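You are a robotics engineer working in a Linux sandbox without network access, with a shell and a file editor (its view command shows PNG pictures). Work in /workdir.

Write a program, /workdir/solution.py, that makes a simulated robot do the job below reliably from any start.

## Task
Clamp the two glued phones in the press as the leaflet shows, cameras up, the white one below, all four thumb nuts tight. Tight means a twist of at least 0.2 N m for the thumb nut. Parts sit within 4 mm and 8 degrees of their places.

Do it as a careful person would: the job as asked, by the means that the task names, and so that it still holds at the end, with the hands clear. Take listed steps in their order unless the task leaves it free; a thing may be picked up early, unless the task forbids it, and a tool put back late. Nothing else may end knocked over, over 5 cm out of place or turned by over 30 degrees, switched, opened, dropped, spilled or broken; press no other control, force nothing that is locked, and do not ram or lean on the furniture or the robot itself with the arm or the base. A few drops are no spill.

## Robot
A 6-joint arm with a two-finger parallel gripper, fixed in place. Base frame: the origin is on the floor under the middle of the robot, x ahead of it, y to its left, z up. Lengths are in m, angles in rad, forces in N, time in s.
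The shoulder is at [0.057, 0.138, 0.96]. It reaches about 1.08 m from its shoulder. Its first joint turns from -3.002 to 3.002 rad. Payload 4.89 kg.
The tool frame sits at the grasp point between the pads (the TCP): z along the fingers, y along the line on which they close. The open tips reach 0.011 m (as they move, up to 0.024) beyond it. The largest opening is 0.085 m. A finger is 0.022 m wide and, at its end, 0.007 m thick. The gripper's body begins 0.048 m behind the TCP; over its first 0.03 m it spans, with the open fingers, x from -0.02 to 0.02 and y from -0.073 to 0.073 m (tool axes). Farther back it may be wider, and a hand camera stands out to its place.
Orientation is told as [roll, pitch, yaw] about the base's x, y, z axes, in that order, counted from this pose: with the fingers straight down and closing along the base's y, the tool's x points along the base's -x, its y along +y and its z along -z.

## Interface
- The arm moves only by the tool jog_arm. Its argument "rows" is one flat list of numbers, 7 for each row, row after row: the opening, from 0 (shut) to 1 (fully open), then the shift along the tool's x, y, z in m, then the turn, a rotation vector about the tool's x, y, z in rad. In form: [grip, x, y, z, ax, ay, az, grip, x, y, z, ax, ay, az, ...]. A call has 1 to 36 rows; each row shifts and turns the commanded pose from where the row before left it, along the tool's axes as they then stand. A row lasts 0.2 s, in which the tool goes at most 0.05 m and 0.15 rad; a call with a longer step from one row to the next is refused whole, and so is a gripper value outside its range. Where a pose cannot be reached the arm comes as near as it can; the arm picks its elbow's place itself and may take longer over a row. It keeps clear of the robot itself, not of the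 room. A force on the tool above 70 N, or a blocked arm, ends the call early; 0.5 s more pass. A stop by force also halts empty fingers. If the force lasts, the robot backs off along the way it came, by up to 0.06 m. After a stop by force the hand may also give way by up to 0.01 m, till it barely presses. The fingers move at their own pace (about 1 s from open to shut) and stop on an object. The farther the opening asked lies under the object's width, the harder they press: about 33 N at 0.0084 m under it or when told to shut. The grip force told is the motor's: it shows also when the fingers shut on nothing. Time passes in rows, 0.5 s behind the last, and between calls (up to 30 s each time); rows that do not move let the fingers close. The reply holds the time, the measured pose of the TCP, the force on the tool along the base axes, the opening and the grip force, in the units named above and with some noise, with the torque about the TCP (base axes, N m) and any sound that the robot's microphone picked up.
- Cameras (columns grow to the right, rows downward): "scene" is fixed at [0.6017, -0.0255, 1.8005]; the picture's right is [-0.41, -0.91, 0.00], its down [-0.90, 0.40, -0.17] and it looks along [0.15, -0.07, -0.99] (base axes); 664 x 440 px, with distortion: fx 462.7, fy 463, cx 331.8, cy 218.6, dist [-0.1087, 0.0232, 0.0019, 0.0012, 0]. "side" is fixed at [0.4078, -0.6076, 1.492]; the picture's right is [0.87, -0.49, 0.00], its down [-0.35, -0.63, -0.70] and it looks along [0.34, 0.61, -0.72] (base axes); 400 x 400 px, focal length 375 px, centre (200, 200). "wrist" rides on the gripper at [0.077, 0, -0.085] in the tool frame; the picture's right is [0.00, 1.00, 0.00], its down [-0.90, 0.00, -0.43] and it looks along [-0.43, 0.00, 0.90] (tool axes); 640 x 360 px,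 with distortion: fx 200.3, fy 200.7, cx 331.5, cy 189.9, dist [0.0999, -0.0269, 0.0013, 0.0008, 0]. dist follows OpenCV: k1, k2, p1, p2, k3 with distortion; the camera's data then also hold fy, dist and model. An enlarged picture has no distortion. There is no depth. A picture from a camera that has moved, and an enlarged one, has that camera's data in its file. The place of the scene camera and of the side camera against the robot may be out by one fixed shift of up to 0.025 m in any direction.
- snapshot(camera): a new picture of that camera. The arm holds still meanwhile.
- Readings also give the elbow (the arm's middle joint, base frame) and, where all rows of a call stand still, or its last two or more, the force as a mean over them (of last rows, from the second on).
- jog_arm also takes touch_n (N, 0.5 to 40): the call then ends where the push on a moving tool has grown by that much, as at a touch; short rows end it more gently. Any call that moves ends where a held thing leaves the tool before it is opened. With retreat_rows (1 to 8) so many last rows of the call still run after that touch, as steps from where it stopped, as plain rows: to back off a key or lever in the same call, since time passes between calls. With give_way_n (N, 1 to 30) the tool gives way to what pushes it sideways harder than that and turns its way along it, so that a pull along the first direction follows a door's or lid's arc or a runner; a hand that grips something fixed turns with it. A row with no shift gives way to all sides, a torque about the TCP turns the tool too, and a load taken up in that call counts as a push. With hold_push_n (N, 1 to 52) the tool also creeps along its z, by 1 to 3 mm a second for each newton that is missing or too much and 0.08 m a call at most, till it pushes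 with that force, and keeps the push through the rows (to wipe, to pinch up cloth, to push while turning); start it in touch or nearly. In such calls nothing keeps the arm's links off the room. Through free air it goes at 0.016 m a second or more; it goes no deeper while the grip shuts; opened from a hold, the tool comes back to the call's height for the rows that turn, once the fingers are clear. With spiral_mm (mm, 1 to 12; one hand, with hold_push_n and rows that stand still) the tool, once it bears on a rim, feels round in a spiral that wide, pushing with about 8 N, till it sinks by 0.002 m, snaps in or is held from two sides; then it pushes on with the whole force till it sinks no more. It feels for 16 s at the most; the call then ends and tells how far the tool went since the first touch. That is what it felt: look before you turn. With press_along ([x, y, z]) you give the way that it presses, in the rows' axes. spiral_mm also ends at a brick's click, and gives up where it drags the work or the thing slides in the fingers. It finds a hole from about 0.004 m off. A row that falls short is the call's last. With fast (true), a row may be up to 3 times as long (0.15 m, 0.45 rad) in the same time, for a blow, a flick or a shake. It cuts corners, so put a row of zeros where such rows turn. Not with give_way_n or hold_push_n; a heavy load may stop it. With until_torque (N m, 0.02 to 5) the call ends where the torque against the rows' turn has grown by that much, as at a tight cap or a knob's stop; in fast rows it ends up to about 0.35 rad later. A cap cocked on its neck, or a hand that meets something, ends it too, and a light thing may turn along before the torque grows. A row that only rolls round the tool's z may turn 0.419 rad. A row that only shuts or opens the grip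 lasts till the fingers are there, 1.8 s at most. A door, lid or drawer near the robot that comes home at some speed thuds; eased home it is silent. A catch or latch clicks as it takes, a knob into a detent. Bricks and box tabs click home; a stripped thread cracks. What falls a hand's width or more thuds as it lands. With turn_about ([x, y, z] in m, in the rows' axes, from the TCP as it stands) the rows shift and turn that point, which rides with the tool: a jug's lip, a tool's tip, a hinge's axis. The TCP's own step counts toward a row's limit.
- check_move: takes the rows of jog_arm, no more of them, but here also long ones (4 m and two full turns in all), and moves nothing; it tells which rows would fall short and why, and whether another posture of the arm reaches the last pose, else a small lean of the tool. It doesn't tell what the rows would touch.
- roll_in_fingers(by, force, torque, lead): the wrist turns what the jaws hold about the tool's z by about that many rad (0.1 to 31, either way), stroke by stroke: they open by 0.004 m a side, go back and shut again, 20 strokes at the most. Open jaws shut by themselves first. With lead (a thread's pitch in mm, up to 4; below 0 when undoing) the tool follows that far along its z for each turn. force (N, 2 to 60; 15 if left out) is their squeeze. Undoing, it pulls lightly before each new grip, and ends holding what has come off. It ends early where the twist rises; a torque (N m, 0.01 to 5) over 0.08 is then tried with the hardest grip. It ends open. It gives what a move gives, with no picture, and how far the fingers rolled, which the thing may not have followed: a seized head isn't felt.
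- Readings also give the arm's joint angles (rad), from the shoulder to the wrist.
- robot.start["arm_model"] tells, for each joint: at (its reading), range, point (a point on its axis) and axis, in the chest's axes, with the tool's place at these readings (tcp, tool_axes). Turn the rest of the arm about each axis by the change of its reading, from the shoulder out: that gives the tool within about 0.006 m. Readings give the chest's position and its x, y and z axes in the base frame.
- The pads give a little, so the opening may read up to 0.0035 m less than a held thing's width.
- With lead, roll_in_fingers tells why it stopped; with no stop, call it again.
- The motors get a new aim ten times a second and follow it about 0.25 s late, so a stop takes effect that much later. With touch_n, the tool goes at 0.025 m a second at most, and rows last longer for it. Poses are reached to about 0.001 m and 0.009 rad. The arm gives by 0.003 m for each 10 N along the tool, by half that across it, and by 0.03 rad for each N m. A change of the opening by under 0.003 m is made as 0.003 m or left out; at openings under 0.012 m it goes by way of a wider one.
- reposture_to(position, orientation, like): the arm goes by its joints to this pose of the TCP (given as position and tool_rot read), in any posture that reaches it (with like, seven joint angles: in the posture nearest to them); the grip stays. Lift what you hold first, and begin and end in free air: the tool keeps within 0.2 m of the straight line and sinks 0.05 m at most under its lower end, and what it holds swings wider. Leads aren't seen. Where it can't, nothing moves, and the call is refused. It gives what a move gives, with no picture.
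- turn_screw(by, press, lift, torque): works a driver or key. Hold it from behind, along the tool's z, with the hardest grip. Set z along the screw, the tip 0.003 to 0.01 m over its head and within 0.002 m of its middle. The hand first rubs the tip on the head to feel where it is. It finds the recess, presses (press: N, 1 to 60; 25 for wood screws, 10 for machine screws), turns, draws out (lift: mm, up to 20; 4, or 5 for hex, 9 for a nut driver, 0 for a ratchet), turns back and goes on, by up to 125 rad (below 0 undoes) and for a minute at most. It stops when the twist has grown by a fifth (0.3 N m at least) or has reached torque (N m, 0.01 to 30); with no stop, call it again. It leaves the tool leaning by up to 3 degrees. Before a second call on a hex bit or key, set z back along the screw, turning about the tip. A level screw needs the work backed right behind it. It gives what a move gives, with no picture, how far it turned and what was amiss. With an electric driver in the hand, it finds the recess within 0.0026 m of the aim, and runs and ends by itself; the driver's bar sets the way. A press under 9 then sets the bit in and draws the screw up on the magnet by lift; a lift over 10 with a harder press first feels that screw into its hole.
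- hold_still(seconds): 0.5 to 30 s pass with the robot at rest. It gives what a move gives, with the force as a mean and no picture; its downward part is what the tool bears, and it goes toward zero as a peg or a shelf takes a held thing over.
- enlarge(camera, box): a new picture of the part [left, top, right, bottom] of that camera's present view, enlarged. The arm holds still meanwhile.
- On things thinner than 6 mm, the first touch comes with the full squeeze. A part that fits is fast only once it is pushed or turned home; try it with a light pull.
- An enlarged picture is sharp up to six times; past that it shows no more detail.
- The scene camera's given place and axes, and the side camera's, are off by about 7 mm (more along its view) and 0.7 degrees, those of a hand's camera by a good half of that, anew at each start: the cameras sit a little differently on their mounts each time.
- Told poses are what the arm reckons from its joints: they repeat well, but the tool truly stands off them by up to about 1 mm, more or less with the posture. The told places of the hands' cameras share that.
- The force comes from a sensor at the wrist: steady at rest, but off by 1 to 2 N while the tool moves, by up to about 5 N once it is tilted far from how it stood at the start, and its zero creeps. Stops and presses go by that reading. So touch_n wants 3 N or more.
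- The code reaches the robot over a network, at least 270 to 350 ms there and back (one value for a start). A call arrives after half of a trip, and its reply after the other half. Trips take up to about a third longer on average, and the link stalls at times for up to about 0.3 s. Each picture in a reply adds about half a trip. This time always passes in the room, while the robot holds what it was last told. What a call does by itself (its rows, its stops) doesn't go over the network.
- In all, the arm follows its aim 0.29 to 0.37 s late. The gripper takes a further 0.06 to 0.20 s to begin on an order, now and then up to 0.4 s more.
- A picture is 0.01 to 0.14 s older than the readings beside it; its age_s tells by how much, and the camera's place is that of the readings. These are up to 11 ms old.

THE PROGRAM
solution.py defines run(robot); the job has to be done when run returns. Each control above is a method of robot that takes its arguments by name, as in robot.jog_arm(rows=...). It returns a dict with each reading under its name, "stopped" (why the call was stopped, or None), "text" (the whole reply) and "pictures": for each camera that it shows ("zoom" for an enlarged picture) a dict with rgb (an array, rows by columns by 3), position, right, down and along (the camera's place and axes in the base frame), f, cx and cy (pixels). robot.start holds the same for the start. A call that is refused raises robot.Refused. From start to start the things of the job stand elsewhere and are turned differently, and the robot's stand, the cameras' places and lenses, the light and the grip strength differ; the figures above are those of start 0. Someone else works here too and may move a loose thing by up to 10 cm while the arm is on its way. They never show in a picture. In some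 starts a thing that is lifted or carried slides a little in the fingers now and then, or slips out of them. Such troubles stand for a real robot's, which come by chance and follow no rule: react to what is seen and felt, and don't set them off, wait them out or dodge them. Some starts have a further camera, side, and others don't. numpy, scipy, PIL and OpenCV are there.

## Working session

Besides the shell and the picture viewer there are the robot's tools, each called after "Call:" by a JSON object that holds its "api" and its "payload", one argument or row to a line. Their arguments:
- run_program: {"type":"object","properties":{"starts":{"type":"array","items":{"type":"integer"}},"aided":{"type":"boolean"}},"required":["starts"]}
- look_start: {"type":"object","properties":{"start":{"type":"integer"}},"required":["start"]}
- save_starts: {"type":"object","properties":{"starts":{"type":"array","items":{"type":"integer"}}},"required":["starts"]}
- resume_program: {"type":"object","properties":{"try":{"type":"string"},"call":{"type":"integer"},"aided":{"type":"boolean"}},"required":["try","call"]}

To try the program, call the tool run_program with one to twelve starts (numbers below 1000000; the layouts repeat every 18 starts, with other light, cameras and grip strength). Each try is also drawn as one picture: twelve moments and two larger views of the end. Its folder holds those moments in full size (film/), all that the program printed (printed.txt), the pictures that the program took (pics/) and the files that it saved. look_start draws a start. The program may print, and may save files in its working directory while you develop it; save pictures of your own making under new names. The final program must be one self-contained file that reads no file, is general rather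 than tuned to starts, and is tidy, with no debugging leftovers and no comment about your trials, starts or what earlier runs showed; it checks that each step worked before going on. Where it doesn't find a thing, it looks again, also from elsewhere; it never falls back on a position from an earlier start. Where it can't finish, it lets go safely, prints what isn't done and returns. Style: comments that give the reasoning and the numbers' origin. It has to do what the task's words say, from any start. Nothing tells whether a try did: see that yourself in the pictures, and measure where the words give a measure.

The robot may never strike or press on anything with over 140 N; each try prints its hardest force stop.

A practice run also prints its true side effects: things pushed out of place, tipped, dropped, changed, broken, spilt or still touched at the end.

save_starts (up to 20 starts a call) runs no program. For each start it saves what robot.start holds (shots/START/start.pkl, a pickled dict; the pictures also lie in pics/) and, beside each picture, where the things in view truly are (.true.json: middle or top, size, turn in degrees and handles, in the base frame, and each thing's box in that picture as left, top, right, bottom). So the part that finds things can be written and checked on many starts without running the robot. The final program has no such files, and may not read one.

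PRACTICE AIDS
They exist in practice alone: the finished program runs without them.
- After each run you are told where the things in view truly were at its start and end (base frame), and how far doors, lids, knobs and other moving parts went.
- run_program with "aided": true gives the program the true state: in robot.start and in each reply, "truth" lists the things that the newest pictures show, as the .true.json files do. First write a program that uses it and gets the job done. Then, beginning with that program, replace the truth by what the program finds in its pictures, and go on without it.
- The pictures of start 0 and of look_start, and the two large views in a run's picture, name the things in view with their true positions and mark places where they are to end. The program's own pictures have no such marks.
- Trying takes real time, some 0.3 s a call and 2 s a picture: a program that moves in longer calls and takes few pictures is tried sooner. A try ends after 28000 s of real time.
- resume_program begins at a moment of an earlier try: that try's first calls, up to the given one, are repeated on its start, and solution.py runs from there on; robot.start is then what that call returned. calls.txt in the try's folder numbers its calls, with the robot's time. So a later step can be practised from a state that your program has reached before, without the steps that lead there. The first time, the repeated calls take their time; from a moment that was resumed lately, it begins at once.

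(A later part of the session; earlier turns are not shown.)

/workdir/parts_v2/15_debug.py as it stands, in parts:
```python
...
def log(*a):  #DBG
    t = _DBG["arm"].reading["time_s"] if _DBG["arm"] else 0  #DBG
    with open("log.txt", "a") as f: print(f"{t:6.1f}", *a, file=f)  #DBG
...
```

```bash
cd /workdir && ls runs | tail -30 && cat ev.sh && grep -n -E "=== mount (thumb )?nut|nut sunk|first stroke|pull sunk|held .*nut|steady|gripped|set aside" runs/025_start73/log.txt | awk '/mount.*nut/{f=1} f' | cut -c1-200 | head -90
```

```text
020_start53
021_start54
021_start55
021_start56
021_start57
021_start58
021_start59
021_start60
021_start61
021_start62
021_start63
021_start64
021_start65
022_start62
023_start62
024_start62
025_start66
025_start67
025_start68
025_start69
025_start70
025_start71
025_start72
025_start73
025_start74
025_start75
025_start76
025_start77
026_start66
027_start74
#!/bin/bash
# ev.sh run start [max] : events of a try
grep -E "CHAOS|LOST|examined|spiral|blocked|shove|set aside|go stopped|go failed|undo|spots|fell|none|insert short ([4-9]|[1-9][0-9])|pull.*False|confirm 0.[0-2]|poke|straighten|pin check" runs/$1_start$2/log.txt | cut -c1-${4:-150} | head -${3:-40}
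279: 501.2 === mount thumb nut real 623
284: 512.0 gripped 0.0266 True [ 0.4  0.  26.8] [ 115.7 -137.9   -0. ] [0.6, -0.1, 1.1]
286: 517.2 held thumb nut 0.9 [-1.3  0.   0.9] [-0.  -0.1  0. ]
287: 517.2   steady 0.85 [-0.6 -0.   0. ] [-0.   0.1 -0. ] s052
290: 521.5 nut sunk 2.0 [0.3, -1.4, 0.6]
291: 525.5 first stroke sunk 2.9 None [-5.2, -0.6, 0.9]
292: 527.1 pull sunk 2.9 True [-3.7, 1.0, 1.0]
300: 601.7 === mount thumb nut real 817
305: 614.0 gripped 0.0263 True [-0.5  0.  26.6] [-1.272e+02  1.272e+02 -1.000e-01] [0.2, -0.1, 1.2]
307: 619.1 held thumb nut 0.92 [-1.4 -0.1  1. ] [0.  0.5 0. ]
308: 619.1   steady 0.81 [-0.6 -0.1  0. ] [ 0.   0.2 -0. ] s055
312: 626.5 nut sunk 0.7 [0.5, -0.2, 1.4]
313: 630.9 first stroke sunk 2.6 None [-1.0, 2.5, -0.6]
314: 632.9 pull sunk -3.3 False [0.4, 0.4, -0.2]
316: 644.7 held thumb nut 0.84 [-1.7  0.  -0.1] [-0.  -5.3 -0. ]
317: 644.7   steady 0.58 [-1.5  0.  -0.1] [-0.  -0.1 -0. ] s056
319: 653.2 set aside short -2.0 lean 0 at [199.  54.   0.] True
320: 658.3 === mount thumb nut real 902
325: 669.9 gripped 0.0259 True [-0.4  0.  26.5] [-173.8   46.6   -0.2] [0.9, 0.1, 1.3]
327: 674.1 held thumb nut 0.91 [-2.3  0.   1.3] [0.  0.3 0. ]
328: 674.1   steady 0.77 [-1.2 -0.   0. ] [0.  0.2 0. ] s059
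333: 684.2 nut sunk 4.2 [-0.1, -1.2, -1.2]
334: 688.0 first stroke sunk 2.6 None [0.8, 0.5, 2.2]
335: 689.9 pull sunk -2.6 False [0.3, -0.3, -0.3]
337: 701.9 held thumb nut 0.85 [-3.1 -0.  -0.2] [-0.  -0.4  0. ]
338: 701.9   steady 0.86 [-3.1 -0.  -0.1] [-0.  -0.1  0. ] s060
341: 706.3 nut sunk 2.1 [0.1, 0.6, 1.5]
342: 710.2 first stroke sunk 2.1 None [-1.7, -0.6, 4.1]
343: 712.1 pull sunk -2.3 False [0.1, 0.2, -0.3]
345: 724.0 held thumb nut 0.84 [-0.  0. -0.] [-0.  -0.3 -0. ]
346: 724.0   steady 0.84 [-0.1  0.  -0. ] [-0.  -0.1 -0. ] s061
351: 736.5 nut sunk 2.1 [-0.2, 0.5, 1.5]
352: 740.3 first stroke sunk 2.1 None [-0.7, -1.9, 4.2]
353: 742.2 pull sunk -2.4 False [0.0, 0.0, -0.6]
355: 754.1 held thumb nut 0.84 [ 0.  0. -0.] [-0.  -0.3 -0. ]
356: 754.1   steady 0.84 [-0.  0. -0.] [-0.  -0.1 -0. ] s062
360: 761.1 nut sunk 1.9 [-0.9, 1.2, 6.1]
361: 764.9 first stroke sunk 2.0 None [-1.3, -1.4, 9.6]
362: 766.9 pull sunk 0.1 False [0.5, -0.2, -0.1]
364: 778.7 held thumb nut 0.84 [ 0.   0.  -0.1] [-0.  -0.2 -0. ]
365: 778.7   steady 0.85 [-0.1  0.  -0. ] [-0.  -0.1  0. ] s063
368: 783.2 nut sunk 2.1 [0.5, 0.3, 1.1]
369: 787.0 first stroke sunk 2.2 None [0.8, -0.7, 3.4]
370: 789.0 pull sunk -2.2 False [0.6, 0.6, -0.4]
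372: 800.8 held thumb nut 0.84 [ 0.1  0.  -0.1] [-0.  -0.2 -0. ]
373: 800.8   steady 0.84 [ 0.  0. -0.] [-0.  -0.1 -0. ] s064
378: 810.9 nut sunk 1.9 [0.1, 0.2, 1.4]
379: 814.7 first stroke sunk 2.0 None [0.6, -1.4, 3.0]
380: 816.6 pull sunk -2.4 False [0.5, 0.4, -0.4]
382: 825.9 set aside short -2.0 lean 0 at [199. -66.   0.] True
383: 831.2 === mount thumb nut real 1266
388: 841.0 gripped 0.0266 True [ 0.3  0.  26.7] [180.  -0.   0.] [0.0, 0.2, 1.1]
390: 853.6 held thumb nut 0.87 [-2.2 -0.   0.8] [-0.   0.7  0. ]
391: 853.6   steady 0.83 [-1.5 -0.  -0. ] [-0.   0.2 -0. ] s067
394: 858.1 nut sunk 2.4 [-0.9, -2.0, 1.1]
395: 861.9 first stroke sunk 3.8 None [2.5, 2.5, 0.9]
396: 863.5 pull sunk 3.8 True [0.4, 1.2, 0.1]
404: 935.1 === mount thumb nut real 1531
409: 946.0 gripped 0.0263 True [ 1.   0.  27.3] [  39.  -175.7   -0. ] [0.5, 0.8, 0.6]
411: 952.6 held thumb nut 0.88 [-0.9 -0.   0.9] [-0.   0.6  0. ]
412: 952.6   steady 0.84 [-0.2 -0.   0. ] [-0.   0.1 -0. ] s070
415: 957.0 nut sunk 2.0 [-0.3, 1.2, 1.1]
416: 961.0 first stroke sunk 3.3 None [0.6, 1.2, 0.3]
417: 962.5 pull sunk 3.3 True [-0.5, 1.2, -0.8]
425:1035.2 === mount thumb nut real 1702
430:1046.0 gripped 0.0263 True [ 0.8  0.  26.9] [-1.095e+02 -1.427e+02  1.000e-01] [0.2, -0.2, 0.8]
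432:1053.9 held thumb nut 0.91 [-0.4 -0.   0.8] [0.  0.5 0. ]
433:1053.9   steady 0.84 [0.2 0.  0. ] [0.  0.1 0. ] s073
438:1066.2 nut sunk 3.1 [0.3, 0.3, 1.2]
439:1070.0 first stroke sunk 4.3 None [7.8, -0.1, -1.3]
440:1071.5 pull sunk 4.3 True [2.0, -0.5, 0.7]
```

```bash
cd /workdir && cat parts/40_arm.py
```

```text
# ---------------------------------------------------------------- the arm

DOWN = np.diag([-1.0, 1.0, -1.0])    # the tool's axes, straight down at yaw 0
FULL_OPENING = 85 * MM
ROLL_LIMIT = 2.9                     # the last joint ends at 3.05
SWING_LIMIT = -1.85                  # the robot's own body stops the first joint at -1.9
MAX_RECLINE = 8 * DEG                # so the elbow needs hardly more room than the shoulder
LONGEST_ROW = 48 * MM


def tip_reach(opening):
    """How far the tips stand beyond the TCP: 11 mm open, 24 mm shut, on 57.5 mm links."""
    return np.sqrt((57.5 * MM) ** 2 - (opening / 2 - 5.7 * MM) ** 2) - 33 * MM


def hand_pose(position, yaw, lean=(0, 0, 0)):
    return pose(position, turn([0, 0, yaw]) @ turn(lean) @ DOWN)


def yaw_and_lean(hand):
    """The inverse of hand_pose."""
    lean = turn_between(-UP, hand[:3, 2])
    yaw = yaw_of(turn(-lean) @ hand[:3, :3] @ DOWN)
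    return yaw, turn([0, 0, -yaw]) @ lean


def hand_lean(hand):
    return np.pi - lean_of(hand)


def backed(hand, distance):
    """The hand drawn back along its own axis."""
    return shifted(hand, -distance * hand[:3, 2])


class Arm:
    """Moves the hand to poses. jog_arm takes steps, so the commanded pose is kept here."""

    def __init__(self, robot):
        self.robot = robot
        self.reading = robot.start
        self.aim = self.measured()
        self.opening = FULL_OPENING
        model = robot.start["arm_model"]
        column, shoulder, _, elbow, wrist, knuckle, flange = np.array(model["point"])
        across = np.array(model["axis"][1])
        self.shoulder = column + robot.start["chest position"]
        self.offset = (knuckle - column) @ across
        self.links = np.linalg.norm(np.cross([elbow - shoulder, wrist - elbow], across), axis=1)
        roll_axis = np.array(model["axis"][6])
        self.wrist_link = np.linalg.norm(np.cross(flange - knuckle, roll_axis))
        self.hand_length = (model["tcp"] - knuckle) @ roll_axis

    def measured(self):
        axes = Rotation.from_euler("xyz", self.reading["tool_rot"]).as_matrix() @ DOWN
        return pose(self.reading["position"], axes)

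    def wrist(self, hand):
        """The middles of the wrist's three housings, and the first joint's angle."""
        knuckle = backed(hand, self.hand_length)[:3, 3]
        radius = max(np.hypot(*(knuckle - self.shoulder)[:2]), self.offset)
        first = self.bearing(knuckle) - np.arcsin(self.offset / radius)
        across = heading(first + np.pi / 2)
        link = np.cross(hand[:3, 2], across)
        corner = knuckle - self.wrist_link * link / np.linalg.norm(link)
        return np.array([knuckle, corner, corner - self.offset * across]), first

    def posture(self, hand):
        """For a pose of the hand: the reach to spare, and the first and last joint's angle."""
        housings, first = self.wrist(hand)
        across = heading(first + np.pi / 2)
        last = np.arctan2(np.cross(across, hand[:3, 1]) @ hand[:3, 2], across @ hand[:3, 1])
        return self.links.sum() - np.linalg.norm(housings[2] - self.shoulder), first, last

    def recline(self, hand):
        """How far the upper arm leans back, where no camera sees and a wall may stand."""
        housings, first = self.wrist(hand)
        way, (upper, fore) = housings[2] - self.shoulder, self.links
        cosine = (upper ** 2 + way @ way - fore ** 2) / (2 * upper * np.linalg.norm(way))
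        return np.arccos(np.clip(cosine, -1, 1)) - np.arctan2(way @ heading(first), way[2])

    def is_cramped(self, hand):
        """Would the wrist meet the robot's body, or the hand the forearm?

        The bounds are those that check_move reports; the body widens below the shoulder.
        """
        housings, first = self.wrist(hand)
        x, y, z = (housings - self.shoulder).T
        return (first < SWING_LIMIT or self.recline(hand) > MAX_RECLINE
                or hand[:3, 2] @ heading(first + np.pi / 2) < -np.sin(51 * DEG)
                or (np.hypot(x, y) < 0.18 + 1.4 * np.clip(-0.08 - z, 0, None)).any())

    def bearing(self, point):
        """The direction of a point from the arm's first axis."""
        return np.arctan2(point[1] - self.shoulder[1], point[0] - self.shoulder[0])

    def within_reach(self, hand):
        """The pose, drawn in towards the robot or pushed out from it as far as need be."""
        outward = 2 * MM * heading(self.bearing(hand[:3, 3]))
        while self.posture(hand)[0] < 4 * MM:
            hand = shifted(hand, -outward)
        while self.recline(hand) > MAX_RECLINE:
            hand = shifted(hand, outward)
        return hand

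    def send(self, poses, last_opening=None, **guards):
        """Go through the poses, a row each. Gives why the arm stopped, or None."""
        rows = []
        for goal in poses:
            count = int(np.linalg.norm((goal - self.aim)[:3, 3]) / LONGEST_ROW) + 1
            for left in range(count, 0, -1):
                step = change(self.aim, goal) / left
                self.aim = self.aim @ nudge(step)
                rows.append((self.aim, [self.opening / FULL_OPENING, *step]))
        if last_opening is not None:
            self.opening = float(np.clip(last_opening, 0, FULL_OPENING))
            rows.append((self.aim, [self.opening / FULL_OPENING, *np.zeros(6)]))
        for first in range(0, len(rows), 36):
            aims, numbers = zip(*rows[first:first + 36])
            self.aim = aims[-1]
            self.reading = self.robot.jog_arm(rows=np.round(numbers, 9).ravel().tolist(), **guards)
            if self.reading["stopped"]:
                break
        self.follow()
        return self.reading["stopped"]

    def follow(self):
        """Keep the commanded pose in step with the readings.

        A stop resets it, and so does a row that falls short: such a gap is taken over whole.
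        Gaps under 1 mm and 1 degree are mostly friction in the joints and are averaged out.
        """
        gap = change(self.aim, self.measured())
        plain = np.abs(gap) > np.repeat([1 * MM, 1 * DEG], 3)
        self.aim = self.aim @ nudge(gap * np.where(plain, 1.0, 0.3))

    def is_at(self, hand):
        here = self.measured()
        return (np.linalg.norm((here - hand)[:3, 3]) < 4 * MM
                and angle_between(here, hand) < 2 * DEG)

    def path(self, start, goal, step=36 * MM):
        """Poses straight from one to another, turning the way round that the last joint allows."""
        (yaw, lean), (last_yaw, last_lean) = map(yaw_and_lean, (start, goal))
        twist, last_twist = (first - last for _, first, last in map(self.posture, (start, goal)))
        swing = last_twist - twist + wrap(last_yaw - yaw - last_twist + twist)
        way = goal[:3, 3] - start[:3, 3]
        length = np.linalg.norm(way)
        angle = abs(swing) + np.linalg.norm(last_lean - lean)
        count = int(max(length / step, angle / 0.14)) + 1
        shares = list(np.arange(1, count + 1) / count)
        # A long row is only followed to 1 mm; after a last row of 4 mm it is 0.2 mm.
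        if length / count > 8 * MM:
            shares.insert(-1, 1 - 4 * MM / length)
        return [self.within_reach(hand_pose(start[:3, 3] + share * way, yaw + share * swing,
                                            lean + share * (last_lean - lean)))
                for share in shares]

    def move(self, goal, step=36 * MM, rest=0, **guards):
        poses = self.path(self.aim, goal, step)
        return self.send(poses + poses[-1:] * rest, **guards)

    def settle(self, goal, point):
        """Come down to a pose so exactly that a point of the hand is within 0.45 mm."""
        for _ in range(3):
            if self.move(goal, rest=2):
                return
            miss = apply(self.measured(), point) - apply(goal, point)
            log("settle", np.round(miss / MM, 2))  #DBG
            if np.hypot(*miss[:2]) < 0.45 * MM:
                return
            self.move(raised(goal, 4 * MM))
        self.move(goal)

    def grip(self, opening):
        return self.send([], opening)

    def use(self, skill, **arguments):
        """Call one of the robot's own skills, after which the commanded pose is unknown."""
        self.reading = skill(**arguments)
        self.follow()
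        return self.reading

    def width(self):
        return self.reading["gripper_width"]
```

```bash
cd /workdir && cat > t30.py <<'EOF'
import glob,re,numpy as np
rows=[]
for f in sorted(glob.glob('runs/02[15]_start*/log.txt')):
    L=open(f).read().splitlines()
    fresh=False; cur=None
    for i,l in enumerate(L):
        if 'gripped' in l: fresh=True; g=l
        if 'held thumb nut' in l:
            nums=lambda s:[float(x) for x in re.findall(r'-?\d+\.\d*(?:e[-+]\d+)?',s)]
            a=nums(l.split('nut')[1]); b=nums(L[i+1].split('steady')[1].split(' s0')[0].split(' s1')[0])
            gx=nums(g.split('gripped')[1])
            cur=dict(f=f[5:16],fresh=fresh,a=a,b=b,gx=gx[1]); fresh=False
        if 'nut sunk' in l and cur is not None: cur['sunk']=float(l.split('sunk')[1].split()[0])
        if 'first stroke' in l and cur is not None: cur['s2']=float(l.split('sunk')[1].split()[0]); cur['F']=l[l.rfind('['):]
        if 'pull sunk' in l and cur is not None:
            cur['ok']='True' in l; rows.append(cur); cur=None
for r in rows:
    if not r['fresh']: continue
    a,b=r['a'],r['b']
    free=not b[0]>a[0]-0.06
    print(r['f'],'gx %4.1f'%r['gx'],'free %.2f x%5.1f z%5.1f p%5.1f'%(a[0],a[1],a[3],a[5]),'| steady %.2f x%5.1f'%(b[0],b[1]),'FREE' if free else '    ','sunk %4.1f %4.1f'%(r.get('sunk',0),r.get('s2',0)),r['F'],'' if r['ok'] else 'FAIL')
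EOF
python3 t30.py
```

```text
021_start54 gx  0.3 free 0.89 x -0.6 z  0.8 p -0.1 | steady 0.88 x -0.0      sunk  2.2  3.4 [-1.8, -1.7, -5.5] 
021_start54 gx  0.3 free 0.91 x -1.3 z  1.1 p  0.4 | steady 0.84 x -0.5 FREE sunk  3.1  4.3 [0.6, 0.8, 0.0] 
021_start54 gx  0.0 free 0.92 x -0.1 z  0.7 p  0.3 | steady 0.88 x  0.4      sunk  2.2  3.4 [-4.0, -1.1, 1.3] 
021_start54 gx  0.5 free 0.90 x -0.5 z  0.4 p  0.5 | steady 0.86 x -0.3      sunk  3.1  4.2 [0.5, -0.8, 0.1] 
021_start55 gx  0.1 free 0.88 x -0.8 z  0.4 p -0.3 | steady 0.94 x -0.4      sunk  2.4  3.7 [1.4, -1.7, 6.2] 
021_start55 gx  0.2 free 0.95 x  0.8 z  0.2 p  0.0 | steady 0.94 x  0.9      sunk  3.2  4.5 [1.1, -3.1, -2.2] 
021_start55 gx  0.1 free 0.88 x -0.2 z  1.1 p -0.9 | steady 0.89 x  0.6      sunk  2.5  3.7 [0.6, 0.5, 0.7] 
021_start55 gx  0.1 free 0.93 x -0.9 z  0.7 p  0.1 | steady 0.90 x -0.4      sunk  2.3  3.5 [1.0, 0.7, 0.8] 
021_start56 gx  0.1 free 0.89 x -0.5 z  1.0 p -0.3 | steady 0.87 x  0.3      sunk -0.3  1.1 [4.9, -0.2, 0.1] FAIL
021_start56 gx  0.5 free 0.87 x  0.3 z  1.5 p  0.3 | steady 0.81 x  1.3 FREE sunk  2.2  3.4 [0.2, -2.4, -0.4] 
021_start56 gx -0.4 free 0.87 x -0.1 z  1.3 p  0.5 | steady 0.78 x  0.8 FREE sunk  3.7  4.9 [-2.1, 2.9, -0.5] 
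021_start56 gx  0.1 free 0.88 x -0.3 z  1.3 p  0.3 | steady 0.78 x  0.7 FREE sunk  3.4  4.6 [-1.1, 0.8, -0.5] 
021_start57 gx  0.3 free 0.87 x -0.9 z  0.3 p -0.9 | steady 0.90 x -0.6      sunk  1.3  3.8 [-3.2, -0.6, -3.0] 
021_start57 gx  0.1 free 0.94 x -1.0 z  0.6 p  0.2 | steady 0.84 x -0.5 FREE sunk  1.9  3.4 [-3.3, -1.2, -3.5] 
021_start57 gx  0.4 free 0.88 x -0.1 z  0.7 p  0.2 | steady 0.89 x  0.4      sunk  2.1  3.3 [3.4, 1.3, -1.5] 
021_start57 gx -0.2 free 0.87 x -2.1 z  1.0 p -1.0 | steady 0.86 x -1.1      sunk  2.8  4.0 [-2.3, 2.3, -0.5] 
021_start58 gx  0.0 free 0.88 x -2.1 z  0.8 p -0.8 | steady 0.85 x -1.3      sunk  2.7  3.9 [1.7, -2.0, -0.9] 
021_start58 gx  0.2 free 0.88 x -2.6 z  1.1 p -0.6 | steady 0.78 x -1.6 FREE sunk  1.1  1.6 [-1.9, 0.8, 1.5] 
021_start58 gx  0.3 free 0.86 x -1.3 z  1.0 p -0.9 | steady 0.83 x -0.4      sunk  3.0  4.0 [-4.5, 0.7, -0.2] 
021_start58 gx  0.1 free 0.91 x -0.8 z  0.6 p  0.6 | steady 0.84 x -0.3 FREE sunk  0.6  2.3 [-3.5, 3.6, -0.3] FAIL
021_start58 gx -0.1 free 0.90 x -0.8 z  1.3 p -0.2 | steady 0.81 x  0.2 FREE sunk  1.0  1.1 [-1.5, -0.1, 2.2] FAIL
021_start58 gx  0.2 free 0.92 x -1.0 z  0.6 p  0.4 | steady 0.86 x -0.5 FREE sunk -0.3 -0.1 [-0.7, 0.4, 2.9] FAIL
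021_start59 gx  0.1 free 0.86 x -0.9 z  0.7 p -0.6 | steady 0.86 x -0.3      sunk  3.1  4.2 [-0.7, -2.9, 0.3] 
021_start59 gx  0.0 free 0.90 x -0.7 z  1.3 p  0.0 | steady 0.80 x  0.3 FREE sunk  3.7  5.1 [0.3, -0.1, 0.1] 
021_start59 gx  0.3 free 0.85 x -0.5 z  0.9 p  0.2 | steady 0.89 x  0.2      sunk  2.2  3.4 [0.1, 1.0, 0.3] 
021_start59 gx -0.2 free 0.90 x  0.3 z  1.1 p  0.0 | steady 0.81 x  1.2 FREE sunk  3.3  4.5 [0.3, 0.5, 0.3] 
021_start60 gx -0.2 free 0.91 x -0.1 z  0.5 p -0.4 | steady 0.93 x  0.3      sunk  3.1  4.0 [0.1, 3.4, 4.7] 
021_start60 gx  0.2 free 0.91 x -0.4 z  1.2 p  0.5 | steady 0.81 x  0.4 FREE sunk  3.5  4.5 [0.0, -0.5, 0.8] 
021_start60 gx  0.0 free 0.86 x -0.9 z  0.5 p  0.4 | steady 0.88 x -0.6      sunk  2.5  3.7 [-1.0, 2.2, 0.9] 
021_start60 gx -0.5 free 0.91 x -0.3 z  1.2 p  0.4 | steady 0.83 x  0.5 FREE sunk  3.4  4.7 [1.7, 2.9, 0.1] 
021_start61 gx -0.1 free 0.82 x -0.1 z  0.7 p -0.3 | steady 0.88 x  0.5      sunk  2.3  3.7 [-0.8, 0.3, -0.4] 
021_start61 gx  0.1 free 0.92 x -0.4 z  0.4 p  0.0 | steady 0.90 x -0.0      sunk  2.9  4.2 [-3.6, 1.2, 0.2] 
021_start61 gx  0.6 free 0.91 x  0.4 z  3.9 p  0.3 | steady 0.20 x  0.4 FREE sunk  2.8  3.6 [-0.4, -0.2, 0.6] 
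021_start61 gx -0.5 free 0.94 x  1.0 z  0.0 p  0.5 | steady 0.93 x  1.0      sunk  2.9  4.3 [2.2, 2.0, -0.4] 
021_start62 gx -0.4 free 0.87 x  0.6 z  0.6 p -0.2 | steady 0.87 x  1.0      sunk  2.6  3.9 [2.4, -1.3, -0.1] 
021_start62 gx  0.7 free 0.94 x -0.3 z  1.0 p  0.4 | steady 0.84 x  0.4 FREE sunk  3.1  4.0 [-2.1, -2.7, 0.6] 
021_start62 gx  0.4 free 0.85 x -1.2 z  1.3 p -0.3 | steady 0.85 x -0.2      sunk  2.7  3.8 [-0.6, 1.7, 6.4] 
021_start62 gx -0.4 free 0.90 x -0.2 z  0.9 p  0.2 | steady 0.81 x  0.4 FREE sunk  3.0  4.3 [-1.8, -0.1, 4.7] 
021_start63 gx -0.2 free 0.93 x  0.6 z  0.8 p -0.3 | steady 0.91 x  1.2      sunk  2.4  2.3 [0.8, -2.8, -2.0] 
021_start63 gx  0.5 free 0.85 x -1.0 z  0.4 p  0.4 | steady 0.81 x -0.6      sunk  2.0  3.2 [-0.1, 2.9, -0.1] 
021_start63 gx  0.3 free 0.91 x -0.7 z  0.6 p  0.1 | steady 0.90 x -0.1      sunk  2.3  3.6 [-3.9, 3.2, 0.3] 
021_start63 gx -0.4 free 0.91 x -0.4 z  0.9 p  0.2 | steady 0.89 x  0.4      sunk  2.3  3.7 [-0.9, 0.0, -0.2] 
021_start64 gx  0.3 free 0.89 x -1.2 z  0.8 p  0.3 | steady 0.83 x -0.6 FREE sunk  3.8  5.0 [5.0, 1.8, -0.4] 
021_start64 gx  0.5 free 0.83 x -0.4 z  0.7 p  0.5 | steady 0.83 x  0.1      sunk  3.0  4.4 [2.3, -4.8, -0.7] 
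021_start64 gx -0.0 free 0.84 x -0.5 z  1.3 p -0.2 | steady 0.84 x  0.5      sunk  1.8  3.0 [2.0, -3.4, -0.2] 
021_start64 gx -0.2 free 0.91 x -1.6 z  1.1 p  0.1 | steady 0.81 x -0.6 FREE sunk  0.9  0.9 [-0.5, -1.2, 2.9] FAIL
021_start65 gx  0.0 free 0.88 x -0.6 z  0.6 p  0.3 | steady 0.89 x -0.1      sunk  2.2  3.3 [-0.1, -0.5, 0.3] 
021_start65 gx  0.3 free 0.82 x -0.6 z  0.2 p  0.7 | steady 0.83 x -0.4      sunk  3.2  4.4 [0.3, 0.3, -0.1] 
021_start65 gx  0.2 free 0.91 x -0.9 z  1.0 p  0.1 | steady 0.85 x -0.1 FREE sunk  2.7  4.1 [0.3, -0.1, -0.3] 
021_start65 gx -0.5 free 0.81 x -0.1 z  0.4 p  0.8 | steady 0.79 x  0.1      sunk  1.9  3.5 [0.0, 0.3, 0.3] 
025_start66 gx  0.3 free 0.87 x  0.6 z  0.9 p -0.2 | steady 0.90 x  1.2      sunk  2.3  3.2 [2.3, -2.3, -0.5] 
025_start66 gx  0.4 free 0.89 x -0.4 z  0.5 p  0.5 | steady 0.87 x  0.0      sunk  2.1  3.3 [-0.1, 0.0, 0.5] 
025_start66 gx -0.5 free 0.91 x  0.6 z  0.9 p  0.1 | steady 0.88 x  1.2      sunk  2.1  3.3 [0.1, 1.3, 0.1] 
025_start66 gx  0.1 free 0.89 x -1.3 z  1.0 p -0.1 | steady 0.85 x -0.5      sunk  2.1  3.6 [-1.7, 3.3, -0.1] 
025_start67 gx -0.2 free 0.91 x -0.7 z  0.2 p -0.2 | steady 0.92 x -0.5      sunk  3.0  4.3 [0.1, 0.5, -0.1] 
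025_start67 gx -0.3 free 0.92 x -1.2 z  0.4 p  0.5 | steady 0.88 x -0.9      sunk  2.3  3.6 [-3.8, 0.8, 0.6] 
025_start67 gx -0.0 free 0.95 x  0.0 z  0.5 p  0.1 | steady 0.92 x  0.4      sunk  2.5  3.2 [1.3, -3.6, -0.3] 
025_start67 gx  0.0 free 0.89 x -1.4 z  1.0 p  0.1 | steady 0.82 x -0.5 FREE sunk  3.3  4.6 [-3.1, 1.8, 0.6] 
025_start68 gx -0.2 free 0.84 x -0.4 z  1.5 p -0.5 | steady 0.83 x  0.9      sunk  2.7  3.8 [0.2, -0.4, 0.1] 
025_start68 gx  0.1 free 0.91 x -0.7 z  1.2 p  0.0 | steady 0.80 x  0.2 FREE sunk  3.8  5.1 [-2.6, -1.8, 0.6] 
025_start68 gx  0.3 free 0.88 x -0.8 z  1.4 p -0.3 | steady 0.84 x  0.4      sunk  3.0  4.5 [-0.9, -0.1, 3.6] 
025_start68 gx -0.1 free 0.92 x -0.0 z  0.1 p -0.2 | steady 0.93 x  0.1      sunk  3.9  5.0 [0.2, -0.6, 0.4] 
025_start69 gx -0.7 free 0.90 x -0.7 z  1.5 p -0.8 | steady 0.82 x  0.5 FREE sunk  3.8  4.7 [0.8, 2.9, -1.0] 
025_start69 gx  0.2 free 0.88 x -0.4 z  0.9 p  0.4 | steady 0.83 x  0.2      sunk  2.4  3.3 [-3.0, -1.7, -0.7] 
025_start69 gx  0.6 free 0.92 x -0.2 z  1.1 p -0.0 | steady 0.84 x  0.6 FREE sunk  3.4  4.5 [-0.8, 0.2, 0.0] 
025_start69 gx  0.5 free 0.92 x -0.9 z  1.3 p  0.2 | steady 0.84 x  0.1 FREE sunk  4.0  4.9 [-1.3, -0.6, -0.5] 
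025_start70 gx -0.5 free 0.89 x  0.2 z  0.6 p -0.3 | steady 0.89 x  0.7      sunk  3.0  4.2 [3.6, -1.4, -0.1] 
025_start70 gx  0.1 free 0.85 x -0.5 z  0.8 p  0.2 | steady 0.84 x  0.2      sunk  3.2  4.5 [-0.3, 0.1, -3.1] 
025_start70 gx  0.3 free 0.88 x -0.5 z  0.4 p  0.3 | steady 0.89 x -0.2      sunk  2.4  3.4 [-1.8, 1.3, 5.4] 
025_start70 gx  0.1 free 0.91 x  0.8 z  0.8 p  0.2 | steady 0.82 x  1.4 FREE sunk  3.7  4.5 [-2.9, -1.0, 1.1] 
025_start71 gx  0.3 free 0.86 x  0.3 z  0.6 p -0.8 | steady 0.87 x  0.8      sunk  2.3  3.6 [-5.0, -4.6, 1.2] 
025_start71 gx  0.2 free 0.91 x  0.8 z  0.3 p  0.0 | steady 0.91 x  1.0      sunk  2.0  3.1 [5.4, 0.8, -1.0] 
025_start71 gx  0.1 free 0.85 x  0.2 z  0.4 p -0.3 | steady 0.84 x  0.6      sunk  2.3  4.3 [1.0, 1.3, 3.4] 
025_start71 gx -0.1 free 0.86 x -0.1 z -0.1 p  0.5 | steady 0.87 x -0.2      sunk  2.6  3.5 [1.2, 1.9, -0.4] 
025_start72 gx -0.5 free 0.89 x  0.0 z  1.1 p -0.7 | steady 0.82 x  0.8 FREE sunk  1.2  3.6 [-3.5, 0.7, -1.9] 
025_start72 gx  0.1 free 0.89 x -0.6 z  1.2 p  0.0 | steady 0.82 x  0.3 FREE sunk  3.6  4.9 [-4.0, 0.5, 0.7] 
025_start72 gx  0.1 free 0.84 x -0.6 z  1.2 p  0.2 | steady 0.85 x  0.3      sunk  2.1  3.6 [-0.7, 0.0, -0.1] 
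025_start72 gx  0.2 free 0.89 x -0.5 z  0.8 p  0.7 | steady 0.83 x  0.1 FREE sunk  3.1  4.6 [-1.4, 1.0, 3.7] 
025_start73 gx  0.4 free 0.90 x -1.3 z  0.9 p -0.1 | steady 0.85 x -0.6      sunk  2.0  2.9 [-5.2, -0.6, 0.9] 
025_start73 gx -0.5 free 0.92 x -1.4 z  1.0 p  0.5 | steady 0.81 x -0.6 FREE sunk  0.7  2.6 [-1.0, 2.5, -0.6] FAIL
025_start73 gx -0.4 free 0.91 x -2.3 z  1.3 p  0.3 | steady 0.77 x -1.2 FREE sunk  4.2  2.6 [0.8, 0.5, 2.2] FAIL
025_start73 gx  0.3 free 0.87 x -2.2 z  0.8 p  0.7 | steady 0.83 x -1.5      sunk  2.4  3.8 [2.5, 2.5, 0.9] 
025_start73 gx  1.0 free 0.88 x -0.9 z  0.9 p  0.6 | steady 0.84 x -0.2      sunk  2.0  3.3 [0.6, 1.2, 0.3] 
025_start73 gx  0.8 free 0.91 x -0.4 z  0.8 p  0.5 | steady 0.84 x  0.2 FREE sunk  3.1  4.3 [7.8, -0.1, -1.3] 
025_start74 gx  0.6 free 0.85 x  0.4 z  0.6 p -0.3 | steady 0.92 x  0.9      sunk  2.4  3.5 [-1.1, -4.9, -0.3] 
025_start74 gx -0.5 free 0.91 x -0.8 z  4.3 p  0.6 | steady 0.36 x  1.6 FREE sunk  2.7  3.9 [1.0, 1.8, -0.4] 
025_start74 gx  0.0 free 0.89 x  0.5 z  0.4 p  0.6 | steady 0.90 x  0.8      sunk  2.0  3.2 [-1.3, -2.9, 0.4] 
025_start74 gx -0.0 free 0.92 x -1.2 z  0.8 p -0.2 | steady 0.92 x -0.5      sunk  3.2  4.3 [0.3, 1.8, -1.3] 
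025_start75 gx  0.1 free 0.91 x -1.3 z  1.1 p -0.1 | steady 0.80 x -0.4 FREE sunk  3.9  5.2 [2.7, 2.6, -1.1] 
025_start75 gx -0.3 free 0.92 x -1.3 z  1.0 p  0.2 | steady 0.80 x -0.5 FREE sunk  4.1  5.8 [4.7, 4.5, -1.6] 
025_start75 gx -0.3 free 0.87 x -0.7 z  1.1 p  0.2 | steady 0.83 x  0.2      sunk  2.2  2.9 [-0.4, 3.2, 0.1] 
025_start75 gx -0.7 free 0.88 x -0.1 z  0.8 p  0.4 | steady 0.85 x  0.5      sunk  2.3  3.3 [-0.3, 2.9, 0.4] 
025_start76 gx  0.2 free 0.88 x -1.3 z  0.6 p -0.4 | steady 0.92 x -0.7      sunk  2.5  3.9 [-0.4, 1.2, 6.3] 
025_start76 gx -0.0 free 0.90 x -1.0 z  0.6 p  0.3 | steady 0.87 x -0.5      sunk  2.3  3.4 [0.6, -0.6, 0.4] 
025_start76 gx -0.1 free 0.90 x -0.8 z  0.6 p  0.2 | steady 0.88 x -0.3      sunk  1.9  3.3 [-3.3, 3.5, 7.4] 
025_start76 gx -0.4 free 0.93 x -0.5 z  0.4 p  0.3 | steady 0.89 x -0.2      sunk  2.7  4.4 [0.2, -0.3, 0.3] 
025_start77 gx  0.5 free 0.88 x -0.8 z  0.8 p -0.2 | steady 0.86 x -0.1      sunk  3.4  4.7 [-3.2, -1.3, 0.5] 
025_start77 gx  0.2 free 0.92 x -0.6 z  0.6 p  0.5 | steady 0.85 x -0.1 FREE sunk  3.1  4.3 [0.5, -0.6, 0.7] 
025_start77 gx -0.1 free 0.86 x -0.4 z  0.8 p  0.5 | steady 0.85 x  0.2      sunk  2.2  3.3 [-1.8, 0.6, 6.8] 
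025_start77 gx  0.7 free 0.93 x -0.8 z  0.2 p  0.1 | steady 0.94 x -0.6      sunk  3.3  4.8 [-3.1, -1.0, 1.3] 
```

```bash
cd /workdir && cat parts/60_bench.py
```

```text
# ---------------------------------------------------------------- the bench

BENCH_GUESS = 0.75                   # a usual bench height: only where the search begins
CARRY_HEIGHT = 125 * MM              # clears a nut on a stud's tip (106 mm)
SEARCH_HEIGHT = 195 * MM             # clears a pad that stands on end in the press
WORK_AREA = in_mm((-460, -310), (380, 300))    # round the press, from the wall to the next job
# The hand keeps out of these boxes round the press (lowest x, y, highest x, y, height): the
# wall, the things at the back of the bench, the next job and that job's leaflet.
KEEP_OUT = in_mm((-900, -400, -465, 700, 900), (-465, 350, 900, 700, 120),
                 (345, -250, 900, 350, 60), (385, 150, 900, 350, 300))
KIT = {PAD: 3, WHITE: 1, GREEN: 1, PLATE: 1, PIN: 2, SLEEVE: 4, NUT: 4}


class Camera:
    """One of the robot's cameras, with what has been learned about it."""

    def __init__(self, robot, name):
        self.robot = robot
        self.name = name
        self.mount = np.eye(4)
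        self.gain = 1.0
        self.plain = View(robot.start["pictures"][name], self.mount)

    def snapshot(self):
        picture = self.robot.snapshot(camera=self.name)["pictures"][self.name]
        return View(picture, self.mount, self.gain)

    def balance(self, view):
        """Set the colours by the mat in a view. Gives the mat's pixels, or None."""
        mat = mat_pixels(view)
        if mat is not None:
            self.gain = self.gain * MAT_COLOUR / np.median(view.rgb[mat], 0)
        return mat

    def pixels(self, points, told=None):
        return self.plain.project(points, (self.plain.told if told is None else told) @ self.mount)

    def enlarge(self, pixels):
        """An enlarged view that holds these pixels; more than six times adds nothing."""
        size = np.array(self.plain.clear.shape[::-1])
        low, high = np.clip(pixels.min(0), 0, size), np.clip(pixels.max(0), 0, size)
        half = np.maximum((high - low) / 2, size / 12)
        middle = np.clip((low + high) / 2, half, size - half)
        box = [int(round(edge)) for edge in (*(middle - half), *(middle + half))]
        reply = self.robot.enlarge(camera=self.name, box=box)
        _DBG["truth"] = reply.get("truth")  #DBG
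        return View(reply["pictures"]["zoom"], self.mount, self.gain)


class Bench:
    """Knows where things are, and takes the hand to them."""

    def __init__(self, robot):
        self.robot = robot
        self.arm = Arm(robot)
        _DBG["arm"], _DBG["job"] = self.arm, self  #DBG
        self.scene = Camera(robot, "scene")
        self.wrist = Camera(robot, "wrist")
        self.camera_in_hand = inverse(self.arm.measured()) @ self.wrist.plain.told
        self.level = BENCH_GUESS
        self.press = None                # at bench level
        self.mat = None                  # its lowest and highest corner in the press's frame
        self.rack = None
        self.surroundings = []           # as (pose, size), like all obstacles
        self.loose = []
        self.mounted = []
        self.held = None
        self.clue = None                 # where a part that has left the map was last

    # ---- moving

    def holds(self):
        """Is the part still in the fingers? Without it they shut as far as they were told."""
        return self.held is not None and self.arm.width() > self.arm.opening + 2 * MM

    def has_dropped(self):
        return self.held is not None and not self.holds()

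    def burden(self):
        """Points on the hand and on what it holds."""
        points = hand_cloud(round(self.arm.width(), 3))
        return points if self.held is None else np.vstack([points, self.held.cloud()])

    def carry_height(self):
        tops = [part.outline()[:, 2].max() - self.level + 20 * MM for part in self.loose]
        return max(tops + [CARRY_HEIGHT if self.clue is None else SEARCH_HEIGHT])

    def aloft(self, hand, height=None):
        """The pose moved up or down so that the lowest point of hand and load is at `height`."""
        lowest = apply(hand, self.burden())[:, 2].min() - self.level
        return self.arm.within_reach(raised(hand, (height or self.carry_height()) - lowest))

    def go(self, hand, step=36 * MM, floor=None):
        """A move through free air, nowhere lower than `floor`.

        A part that slips out ends it, and the caller sees to that.
        """
        hand = self.arm.within_reach(hand)
        for _ in range(3):
            poses = self.arm.path(self.arm.aim, hand, step)
            if floor:
                poses = [max(at, self.aloft(at, floor), key=lambda at: at[2, 3]) for at in poses]
            stopped = self.arm.send(poses)
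            if stopped: log("go stopped:", stopped[:70], self.arm.width())  #DBG
            if self.has_dropped() or self.arm.is_at(hand):
                return
            if stopped and "left the tool" not in stopped:
                raise Trouble(f"the arm met something on its way ({stopped})")
        log("go failed", show(hand), show(self.arm.measured()), self.arm.reading["joint angles"], self.arm.reading["text"][:300])  #DBG
        raise OutOfReach("the arm does not reach as far as it needs to")

    def rise(self):
        """Lift to carrying height; straight up for the first 4 cm, out of holes and off studs."""
        top = self.aloft(self.arm.aim)
        climb = top[2, 3] - self.arm.aim[2, 3]
        if apart(top, self.arm.aim) > 1 * MM and climb > 45 * MM:
            self.go(raised(self.arm.aim, 40 * MM), step=20 * MM)
        if climb > 3 * MM and not self.has_dropped():
            self.go(top, step=25 * MM)

    def travel(self, hand, height=None):
        """Over everything on the bench, and round what is taller, to above a pose."""
        self.rise()
        for stop in self.route(self.arm.aim, self.aloft(hand, height)):
            if not self.has_dropped():
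                self.go(stop, floor=min(height or 1, self.carry_height()) - 3 * MM)

    def route(self, start, goal):
        """The stops of a way: straight or, near the leaflet or the wall, by the mat's front."""
        def in_front(hand):
            x, y, z = apply(inverse(self.press), hand[:3, 3])
            x = np.clip(x, *self.mat[:, 0] + in_mm(50, -70))
            return pose(apply(self.press, [x, min(y, -30 * MM), z]), hand[:3, :3])

        def room(poses):
            return min(self.gaps(hand, self.burden(), self.surroundings).min() for hand in poses)

        if not self.surroundings:
            return [goal]
        routes = ([goal], [in_front(start), goal], [in_front(goal), goal],
                  [in_front(start), in_front(goal), goal])
        enough = min(25 * MM, room([start, goal]) - 3 * MM)
        return max(routes, key=lambda stops: min(enough, room(
            hand for leg in zip([start] + stops, stops) for hand in self.arm.path(*leg))))

    def park(self, towards):
        """Clear the scene camera's view: drawn in, and turned to the side away from the wall."""
        bearing = max(self.arm.bearing(towards) - 50 * DEG, SWING_LIMIT + 25 * DEG)
        self.travel(hand_pose(self.arm.shoulder + 0.38 * heading(bearing), bearing), 0.235)

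    # ---- room

    def solids(self, but=None):
        fixed = [(self.press, BASE_SIZE)]
        fixed += [(self.press @ flat(*stud, 0), STUD_SIZE) for stud in STUDS]
        parts = self.loose + self.mounted + [self.rack] * (self.rack is not None)
        return (fixed + [solid for part in parts if part is not but for solid in part.solids()]
                + self.surroundings)

    def gaps(self, hand, points, solids):
        """How far the wrist and some points of the hand stay from each obstacle."""
        return np.minimum(clearances(apply(hand, points), solids).min(1),
                          clearances(self.arm.wrist(hand)[0], solids).min(1) - HOUSING_RADIUS)

    def off_mat(self, points):
        """How far points stand out beyond the mat."""
        local = apply(inverse(self.press), points)[:, :2]
        return max((self.mat[0] - local).max(), (local - self.mat[1]).max())

    def strain(self, option, solids, target, load):
        """What a pose of the hand costs for want of reach and room: endless without them."""
        hand, cloud = option.hand, hand_cloud(option.width)
        points = apply(hand, cloud)
        if hand_lean(hand) > MAX_LEAN or points[:, 2].min() < self.level + 0.8 * MM:
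            return np.inf
        spare, _, last = self.arm.posture(hand)
        spare = min(spare, self.arm.posture(raised(hand, 45 * MM))[0])
        if (spare < 6 * MM or abs(last) > ROLL_LIMIT or self.arm.is_cramped(hand)
                or self.arm.wrist(hand)[0][:, 2].min() < self.level + HOUSING_RADIUS
                or target and clearances(points, target).min() < -1.5 * MM):
            return np.inf
        gaps = self.gaps(hand, cloud if load is None else np.vstack([cloud, load]), solids)
        if gaps.min() < 0:
            return np.inf
        # Only the mat is known for sure to hold nothing but the job's own things.
        local = apply(inverse(self.press), points)
        beyond = max(self.mat[0, 0] - local[:, 0].min(), *(local[:, :2].max(0) - self.mat[1]), 0)
        return ((np.clip(12 * MM - gaps, 0, None) ** 2).sum() / (4 * MM) ** 2
                + 2 * (beyond / (50 * MM)) ** 2 + 4 * max(0, 1 - spare / (25 * MM))
                + 0.3 * abs(last - self.arm.posture(self.arm.aim)[2]))

    def best(self, options, around=None, load=None):
        """The best option that is in reach and has room, or None.

        `around` is a part that the fingers are to go round, `load` more points that need room.
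        """
        solids, target = self.solids(but=around), around and around.solids()
        chosen, lowest = None, np.inf
        t0, n = _time.time(), 0  #DBG
        for option in sorted(options, key=lambda option: option.cost):
            if option.cost >= lowest:
                break
            n += 1  #DBG
            cost = option.cost + self.strain(option, solids, target, load)
            if cost < lowest:
                chosen, lowest = option, cost
        if chosen and chosen.width < FULL_OPENING: log("  best of %d (%.1fs) cost %.1f/%.1f gap %.1f" % (n, _time.time() - t0, chosen.cost, lowest, self.gaps(chosen.hand, hand_cloud(chosen.width), solids).min() / MM), "yaw/lean", *[np.round(np.array(a) / DEG) for a in yaw_and_lean(chosen.hand)], "spare %.3f j6 %.2f" % self.arm.posture(chosen.hand)[::2], "w %.1f" % (chosen.width / MM), chosen.square)  #DBG
        if not chosen: log("  best of %d: none" % n)  #DBG
        return chosen

    # ---- looking

    def look(self, points, margin):
        """An enlarged hand camera view of some points and a margin round them."""
        hand = self.arm.measured()
        around = np.vstack([points + margin * heading(yaw) for yaw in np.arange(4) * np.pi / 2])
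        view = self.wrist.enlarge(self.wrist.pixels(around, hand @ self.camera_in_hand))
        # Only a finger's near half can hide what lies between the fingers.
        for side in (1, -1):
            view.hide(apply(self.hand_in(view), [
                (x, side * (y + 0.5 * MM), z) for z, half, inner, outer
                in finger_sections(self.arm.width()) for x in (0, half) for y in (inner, outer)]))
        return view

    def hand_in(self, view):
        """The hand's pose at a view; the camera's told pose has more digits than the tool's."""
        return view.told @ inverse(self.camera_in_hand)

    def spot_press(self):
        """The press as the scene camera sees it, with the arm out of the way."""
        for attempt in range(3):
            view = self.scene.snapshot() if attempt else self.scene.plain
            mat = self.scene.balance(view)
            middle = self.arm.aim[:3, 3]
            if mat is not None:
                ray = view.camera[:3, :3] @ [*(np.median(np.argwhere(mat), 0)[::-1] - view.centre)
                                             / view.focal, 1]
                middle = view.camera[:3, 3] + ray * (self.level - view.camera[2, 3]) / ray[2]
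            self.park(middle)
            found = find([self.scene.snapshot()], BASE, np.r_[middle[:2], self.level], 0.35,
                         depth=30 * MM)
            if found and found[0][0] > 0.55:
                return self.facing_robot(found[0][1])
        raise Trouble("the press is not to be seen")

    def facing_robot(self, press):
        """The press looks the same from both sides; its y is to point away from the robot."""
        away = press[:2, 1] @ (press[:2, 3] - self.arm.shoulder[:2]) > 0
        return press if away else press @ flat(0, 0, 0, np.pi)

    def calibrate(self):
        """Measure the press and the bench height, and correct both cameras by them."""
        spotted = self.spot_press()
        self.level = spotted[2, 3]
        press = self.approach_press(spotted)
        self.level = press[2, 3]
        # Opposite views cancel the camera's error; two heights and side steps tell a turn
        # of the camera from a shift.
        sights = []
        for yaw, x, y, height in ((180, 0, 0, 0.17), (90, 0.04, -0.02, 0.125),
                                  (90, -0.04, -0.02, 0.17), (0, 0, 0, 0.115)):
            self.travel(hand_pose(apply(press, [x, y, 0]), yaw_of(press) + yaw * DEG), height)
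            view = self.look(apply(press, BASE.body), 20 * MM)
            frame, score = refine(view, BASE, press, 12 * MM, 15 * MM)
            log("calib", round(score, 2), show(inverse(press) @ frame), sketch(view, [(BASE, frame)], "base"))  #DBG
            if score > 0.45:
                sights.append((view, frame))
        if len(sights) < 3:
            raise Trouble("the press could not be measured")
        press = adjust(press, sights, 30 * MM)[0]
        self.level = press[2, 3] = self.feel_top(press) - BASE_SIZE[2]
        self.press, self.wrist.mount = adjust(press, sights, 0)
        log("press", show(self.press), "mount", show(self.wrist.mount), "scene", show(inverse(self.press) @ spotted))  #DBG
        told = self.scene.plain.told
        self.scene.mount = inverse(told) @ self.press @ inverse(spotted) @ told

    def approach_press(self, spotted):
        """Find the press with the hand camera; the scene camera is off by up to 3 cm."""
        for attempt, yaw in enumerate((90, 180, 0)):
            self.travel(hand_pose(apply(spotted, [0, -0.03, 0]), yaw_of(spotted) + yaw * DEG), 0.19)
            if attempt == 0:
                self.wrist.balance(self.wrist.snapshot())
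            view = self.look(apply(spotted, BASE.body), 70 * MM)
            centres = spotted[:3, 3] + np.outer(in_mm(-45, -30, -15, 0, 15, 30, 45), UP)
            found = [pair for at in centres for pair in find([view], BASE, at, 0.17, depth=15 * MM)]
            score, press = max(found, key=lambda pair: pair[0], default=(0, None))
            log("first sight", round(score, 2))  #DBG
            if score > 0.5:
                return self.facing_robot(press)
        raise Trouble("the hand camera does not find the press")

    def feel_top(self, press):
        """The height of the press's top, by a touch of the shut fingers."""
        hand = hand_pose(apply(press, [0, 0, BASE_SIZE[2] + tip_reach(0)]), yaw_of(press))
        self.arm.opening = 0.0
        self.travel(hand)
        self.go(raised(hand, 20 * MM))
        if not self.arm.move(raised(hand, -25 * MM), step=1.5 * MM, touch_n=3.5):
            raise Trouble("the press is not where it was seen")
        self.arm.use(self.robot.hold_still, seconds=0.5)
        log("touch", self.arm.reading["position"], "off by %.1f" % ((self.arm.measured() - hand)[2, 3] / MM))  #DBG
        return self.arm.measured()[2, 3] - tip_reach(0)

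    # ---- the map of loose parts

    def missing(self, kind):
        """How many parts of a kind are neither mounted nor on the map."""
        return KIT[kind] - sum(part.kind is kind for part in self.mounted + self.loose)

    def known(self):
        return ([Part(BASE, self.press)] + [self.rack] * (self.rack is not None)
                + self.mounted + self.loose)

    def in_work_area(self, point):
        local = apply(inverse(self.press), point)[:2]
        return (WORK_AREA[0] < local).all() and (local < WORK_AREA[1]).all()

    def overview(self):
        """The work area in four enlarged pictures of the scene camera."""
        self.park(self.press[:3, 3])
        corners = self.scene.pixels(apply(self.press, list(product(*WORK_AREA.T, [0]))))
        low = np.maximum(corners.min(0), 0)
        size = np.minimum(corners.max(0), self.scene.plain.clear.shape[::-1]) - low
        return [self.scene.enlarge(low + size * (0.44 * np.array([i, j]) + [[0], [0.56]]))
                for i in (0, 1) for j in (0, 1)]

    def survey(self):
        """Map the mat, the leaflet and the parts as they lie at the start."""
        views, centre = self.overview(), self.press[:3, 3]
        self.mat = mat_corners(views, self.press)
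        log("mat", np.round(self.mat.ravel() / MM))  #DBG
        self.surroundings = [(self.press @ flat((x0 + x1) / 2, (y0 + y1) / 2, 0),
                              np.array([x1 - x0, y1 - y0, height]))
                             for x0, y0, x1, y1, height in KEEP_OUT] + [self.find_leaflet()]
        sightings = [(score, kind, frame) for kind in [RACK, *KIT] if kind is not PIN
                     for score, frame in find(views, kind, centre, 0.52)]
        for score, kind, frame in sorted(sightings, key=lambda sighting: -sighting[0]):
            frame[2, 3] = self.level
            taken = any(apart(frame, other.frame) < 0.4 * (kind.size[1] + other.kind.size[1])
                        for other in self.known())
            if taken or not self.in_work_area(frame[:3, 3]):
                continue
            if kind is RACK:
                self.rack = self.rack or Part(RACK, frame)
            elif self.missing(kind):
                self.loose.append(Part(kind, frame))
                self.loose[-1].note_lens(best_view(views, frame))
            log("  stock", kind.name, round(score, 2), np.round((inverse(self.press) @ frame)[:2, 3] / MM))  #DBG
        for hole in RACK_HOLES if self.rack else ():
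            frame = self.rack.frame @ pose(hole)
            frame, score = refine(best_view(views, frame), PIN, frame, 4 * MM, 0)
            self.loose += [Part(PIN, frame)] * (score > 0.25)

    def find_leaflet(self):
        """The leaflet on its light stand behind the mat, as an obstacle with a margin."""
        guess = self.press @ flat(50 * MM, self.mat[1, 1] + 65 * MM, 0)
        guesses = grid(x=(-0.12, 0.12, 0.008), y=(-0.07, 0.07, 0.004), yaw=(-0.35, 0.35, 0.025))
        spread = [0.05, 0.05, 0.003, 0.01, 0, 0.2]
        frame, share = fit([self.scene.snapshot()], LEAFLET, guess, spread, guess, guesses, 4 * MM)
        log("leaflet", round(share, 2), show(inverse(self.press) @ frame))  #DBG
        size = LEAFLET.size + in_mm(30, 30, 30)
        if share < 0.4:
            # Not made out: keep clear of all the room that it could take up.
            frame, size = guess, size + in_mm(140, 80, 0)
        return frame @ pose(axes=turn([-25 * DEG, 0, 0])), size

    # ---- searching

    def forget(self, part):
        """Take a part that is not where it was thought to be off the map."""
        self.loose.remove(part)
        self.clue = part.middle()

    def search(self, kind, seats):
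        """Find a part that is not on the map. Gives whether one was found."""
        for spot in self.likely_spots(kind):
            self.clue = spot
            score, part = self.examine(kind, spot, seats)
            if score > 0.15 and np.hypot(*(part.middle() - spot)[:2]) > 70 * MM:
                score, part = self.examine(kind, part.middle(), seats)
            if score > 0.52:             # parts score 0.6 and more, look-alikes under 0.5
                self.loose.append(part)
                self.clue = None
                return True
        return False

    def likely_spots(self, kind):
        """Where it was last, then where the scene camera sees its like, then all over the mat."""
        tried = [self.clue] * (self.clue is not None)
        yield from tried
        views, centre = self.overview(), self.press[:3, 3]
        for view in views:
            view.hide(apply(self.surroundings[-1][0], filling(self.surroundings[-1][1])[0]))
            for part in self.known():
                if part.kind.tint == kind.tint:
                    view.hide(part.cloud(4 * MM))
        spots = [frame[:3, 3] for _, frame in find(views, kind, centre, 0.52)]
        spots = list(filter(self.in_work_area, [*spots, *blots(views, kind, centre, 0.52)]))
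        log("  spots", np.round(apply(inverse(self.press), np.reshape(spots, (-1, 3)))[:, :2] / MM).tolist())  #DBG
        all_over = apply(self.press, list(product((0, -0.22, 0.22), (0.03, -0.14), [0])))
        for spot in [*spots[:5], *all_over]:
            if all(np.hypot(*(spot - other)[:2]) > 50 * MM for other in tried):
                tried.append(spot)
                yield spot

    def examine(self, kind, spot, seats):
        """Look at a spot from five sides. Gives the likeliest new part there, and its score."""
        spot = np.r_[spot[:2], self.level]
        self.rise()
        self.arm.grip(FULL_OPENING)
        stands = [self.best(
            Option(self.aloft(hand_pose(spot - back * heading(yaw + by), yaw + by)),
                   abs(by) / (6 * DEG) + abs(back - 110 * MM) / (15 * MM), FULL_OPENING)
            for by, back in product(np.array([0, -18, 18]) * DEG, np.arange(-90, 280, 40) * MM))
            for yaw in yaw_of(self.press) + (18 + 72 * np.arange(5)) * DEG]
        views = []
        hands = [stand.hand for stand in stands if stand]
        for hand in sorted(hands, key=lambda hand: self.arm.posture(hand)[2]):
            self.travel(hand)
            views.append(self.look(np.array([spot, spot + 80 * MM * UP]), SEARCH_HALF))
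        if len(views) < 2:
            return 0.0, None
        dump(kind, spot, views, self, seats)  #DBG
        mat = apply(self.press, list(product(*self.mat.T, [0])))
        space = Space(views, kind, spot, self.known(), self.solids(), mat)
        score, part = make_out(views, space, kind, seats)
        log("examined", kind.name, np.round(apply(inverse(self.press), spot)[:2] / MM), "score %.2f at" % score, np.round(apply(inverse(self.press), part.middle()) / MM, 1), "lean %.0f" % (lean_of(part.frame) / DEG), sheet(views, part), check_truth(part))  #DBG
        return score, part
```

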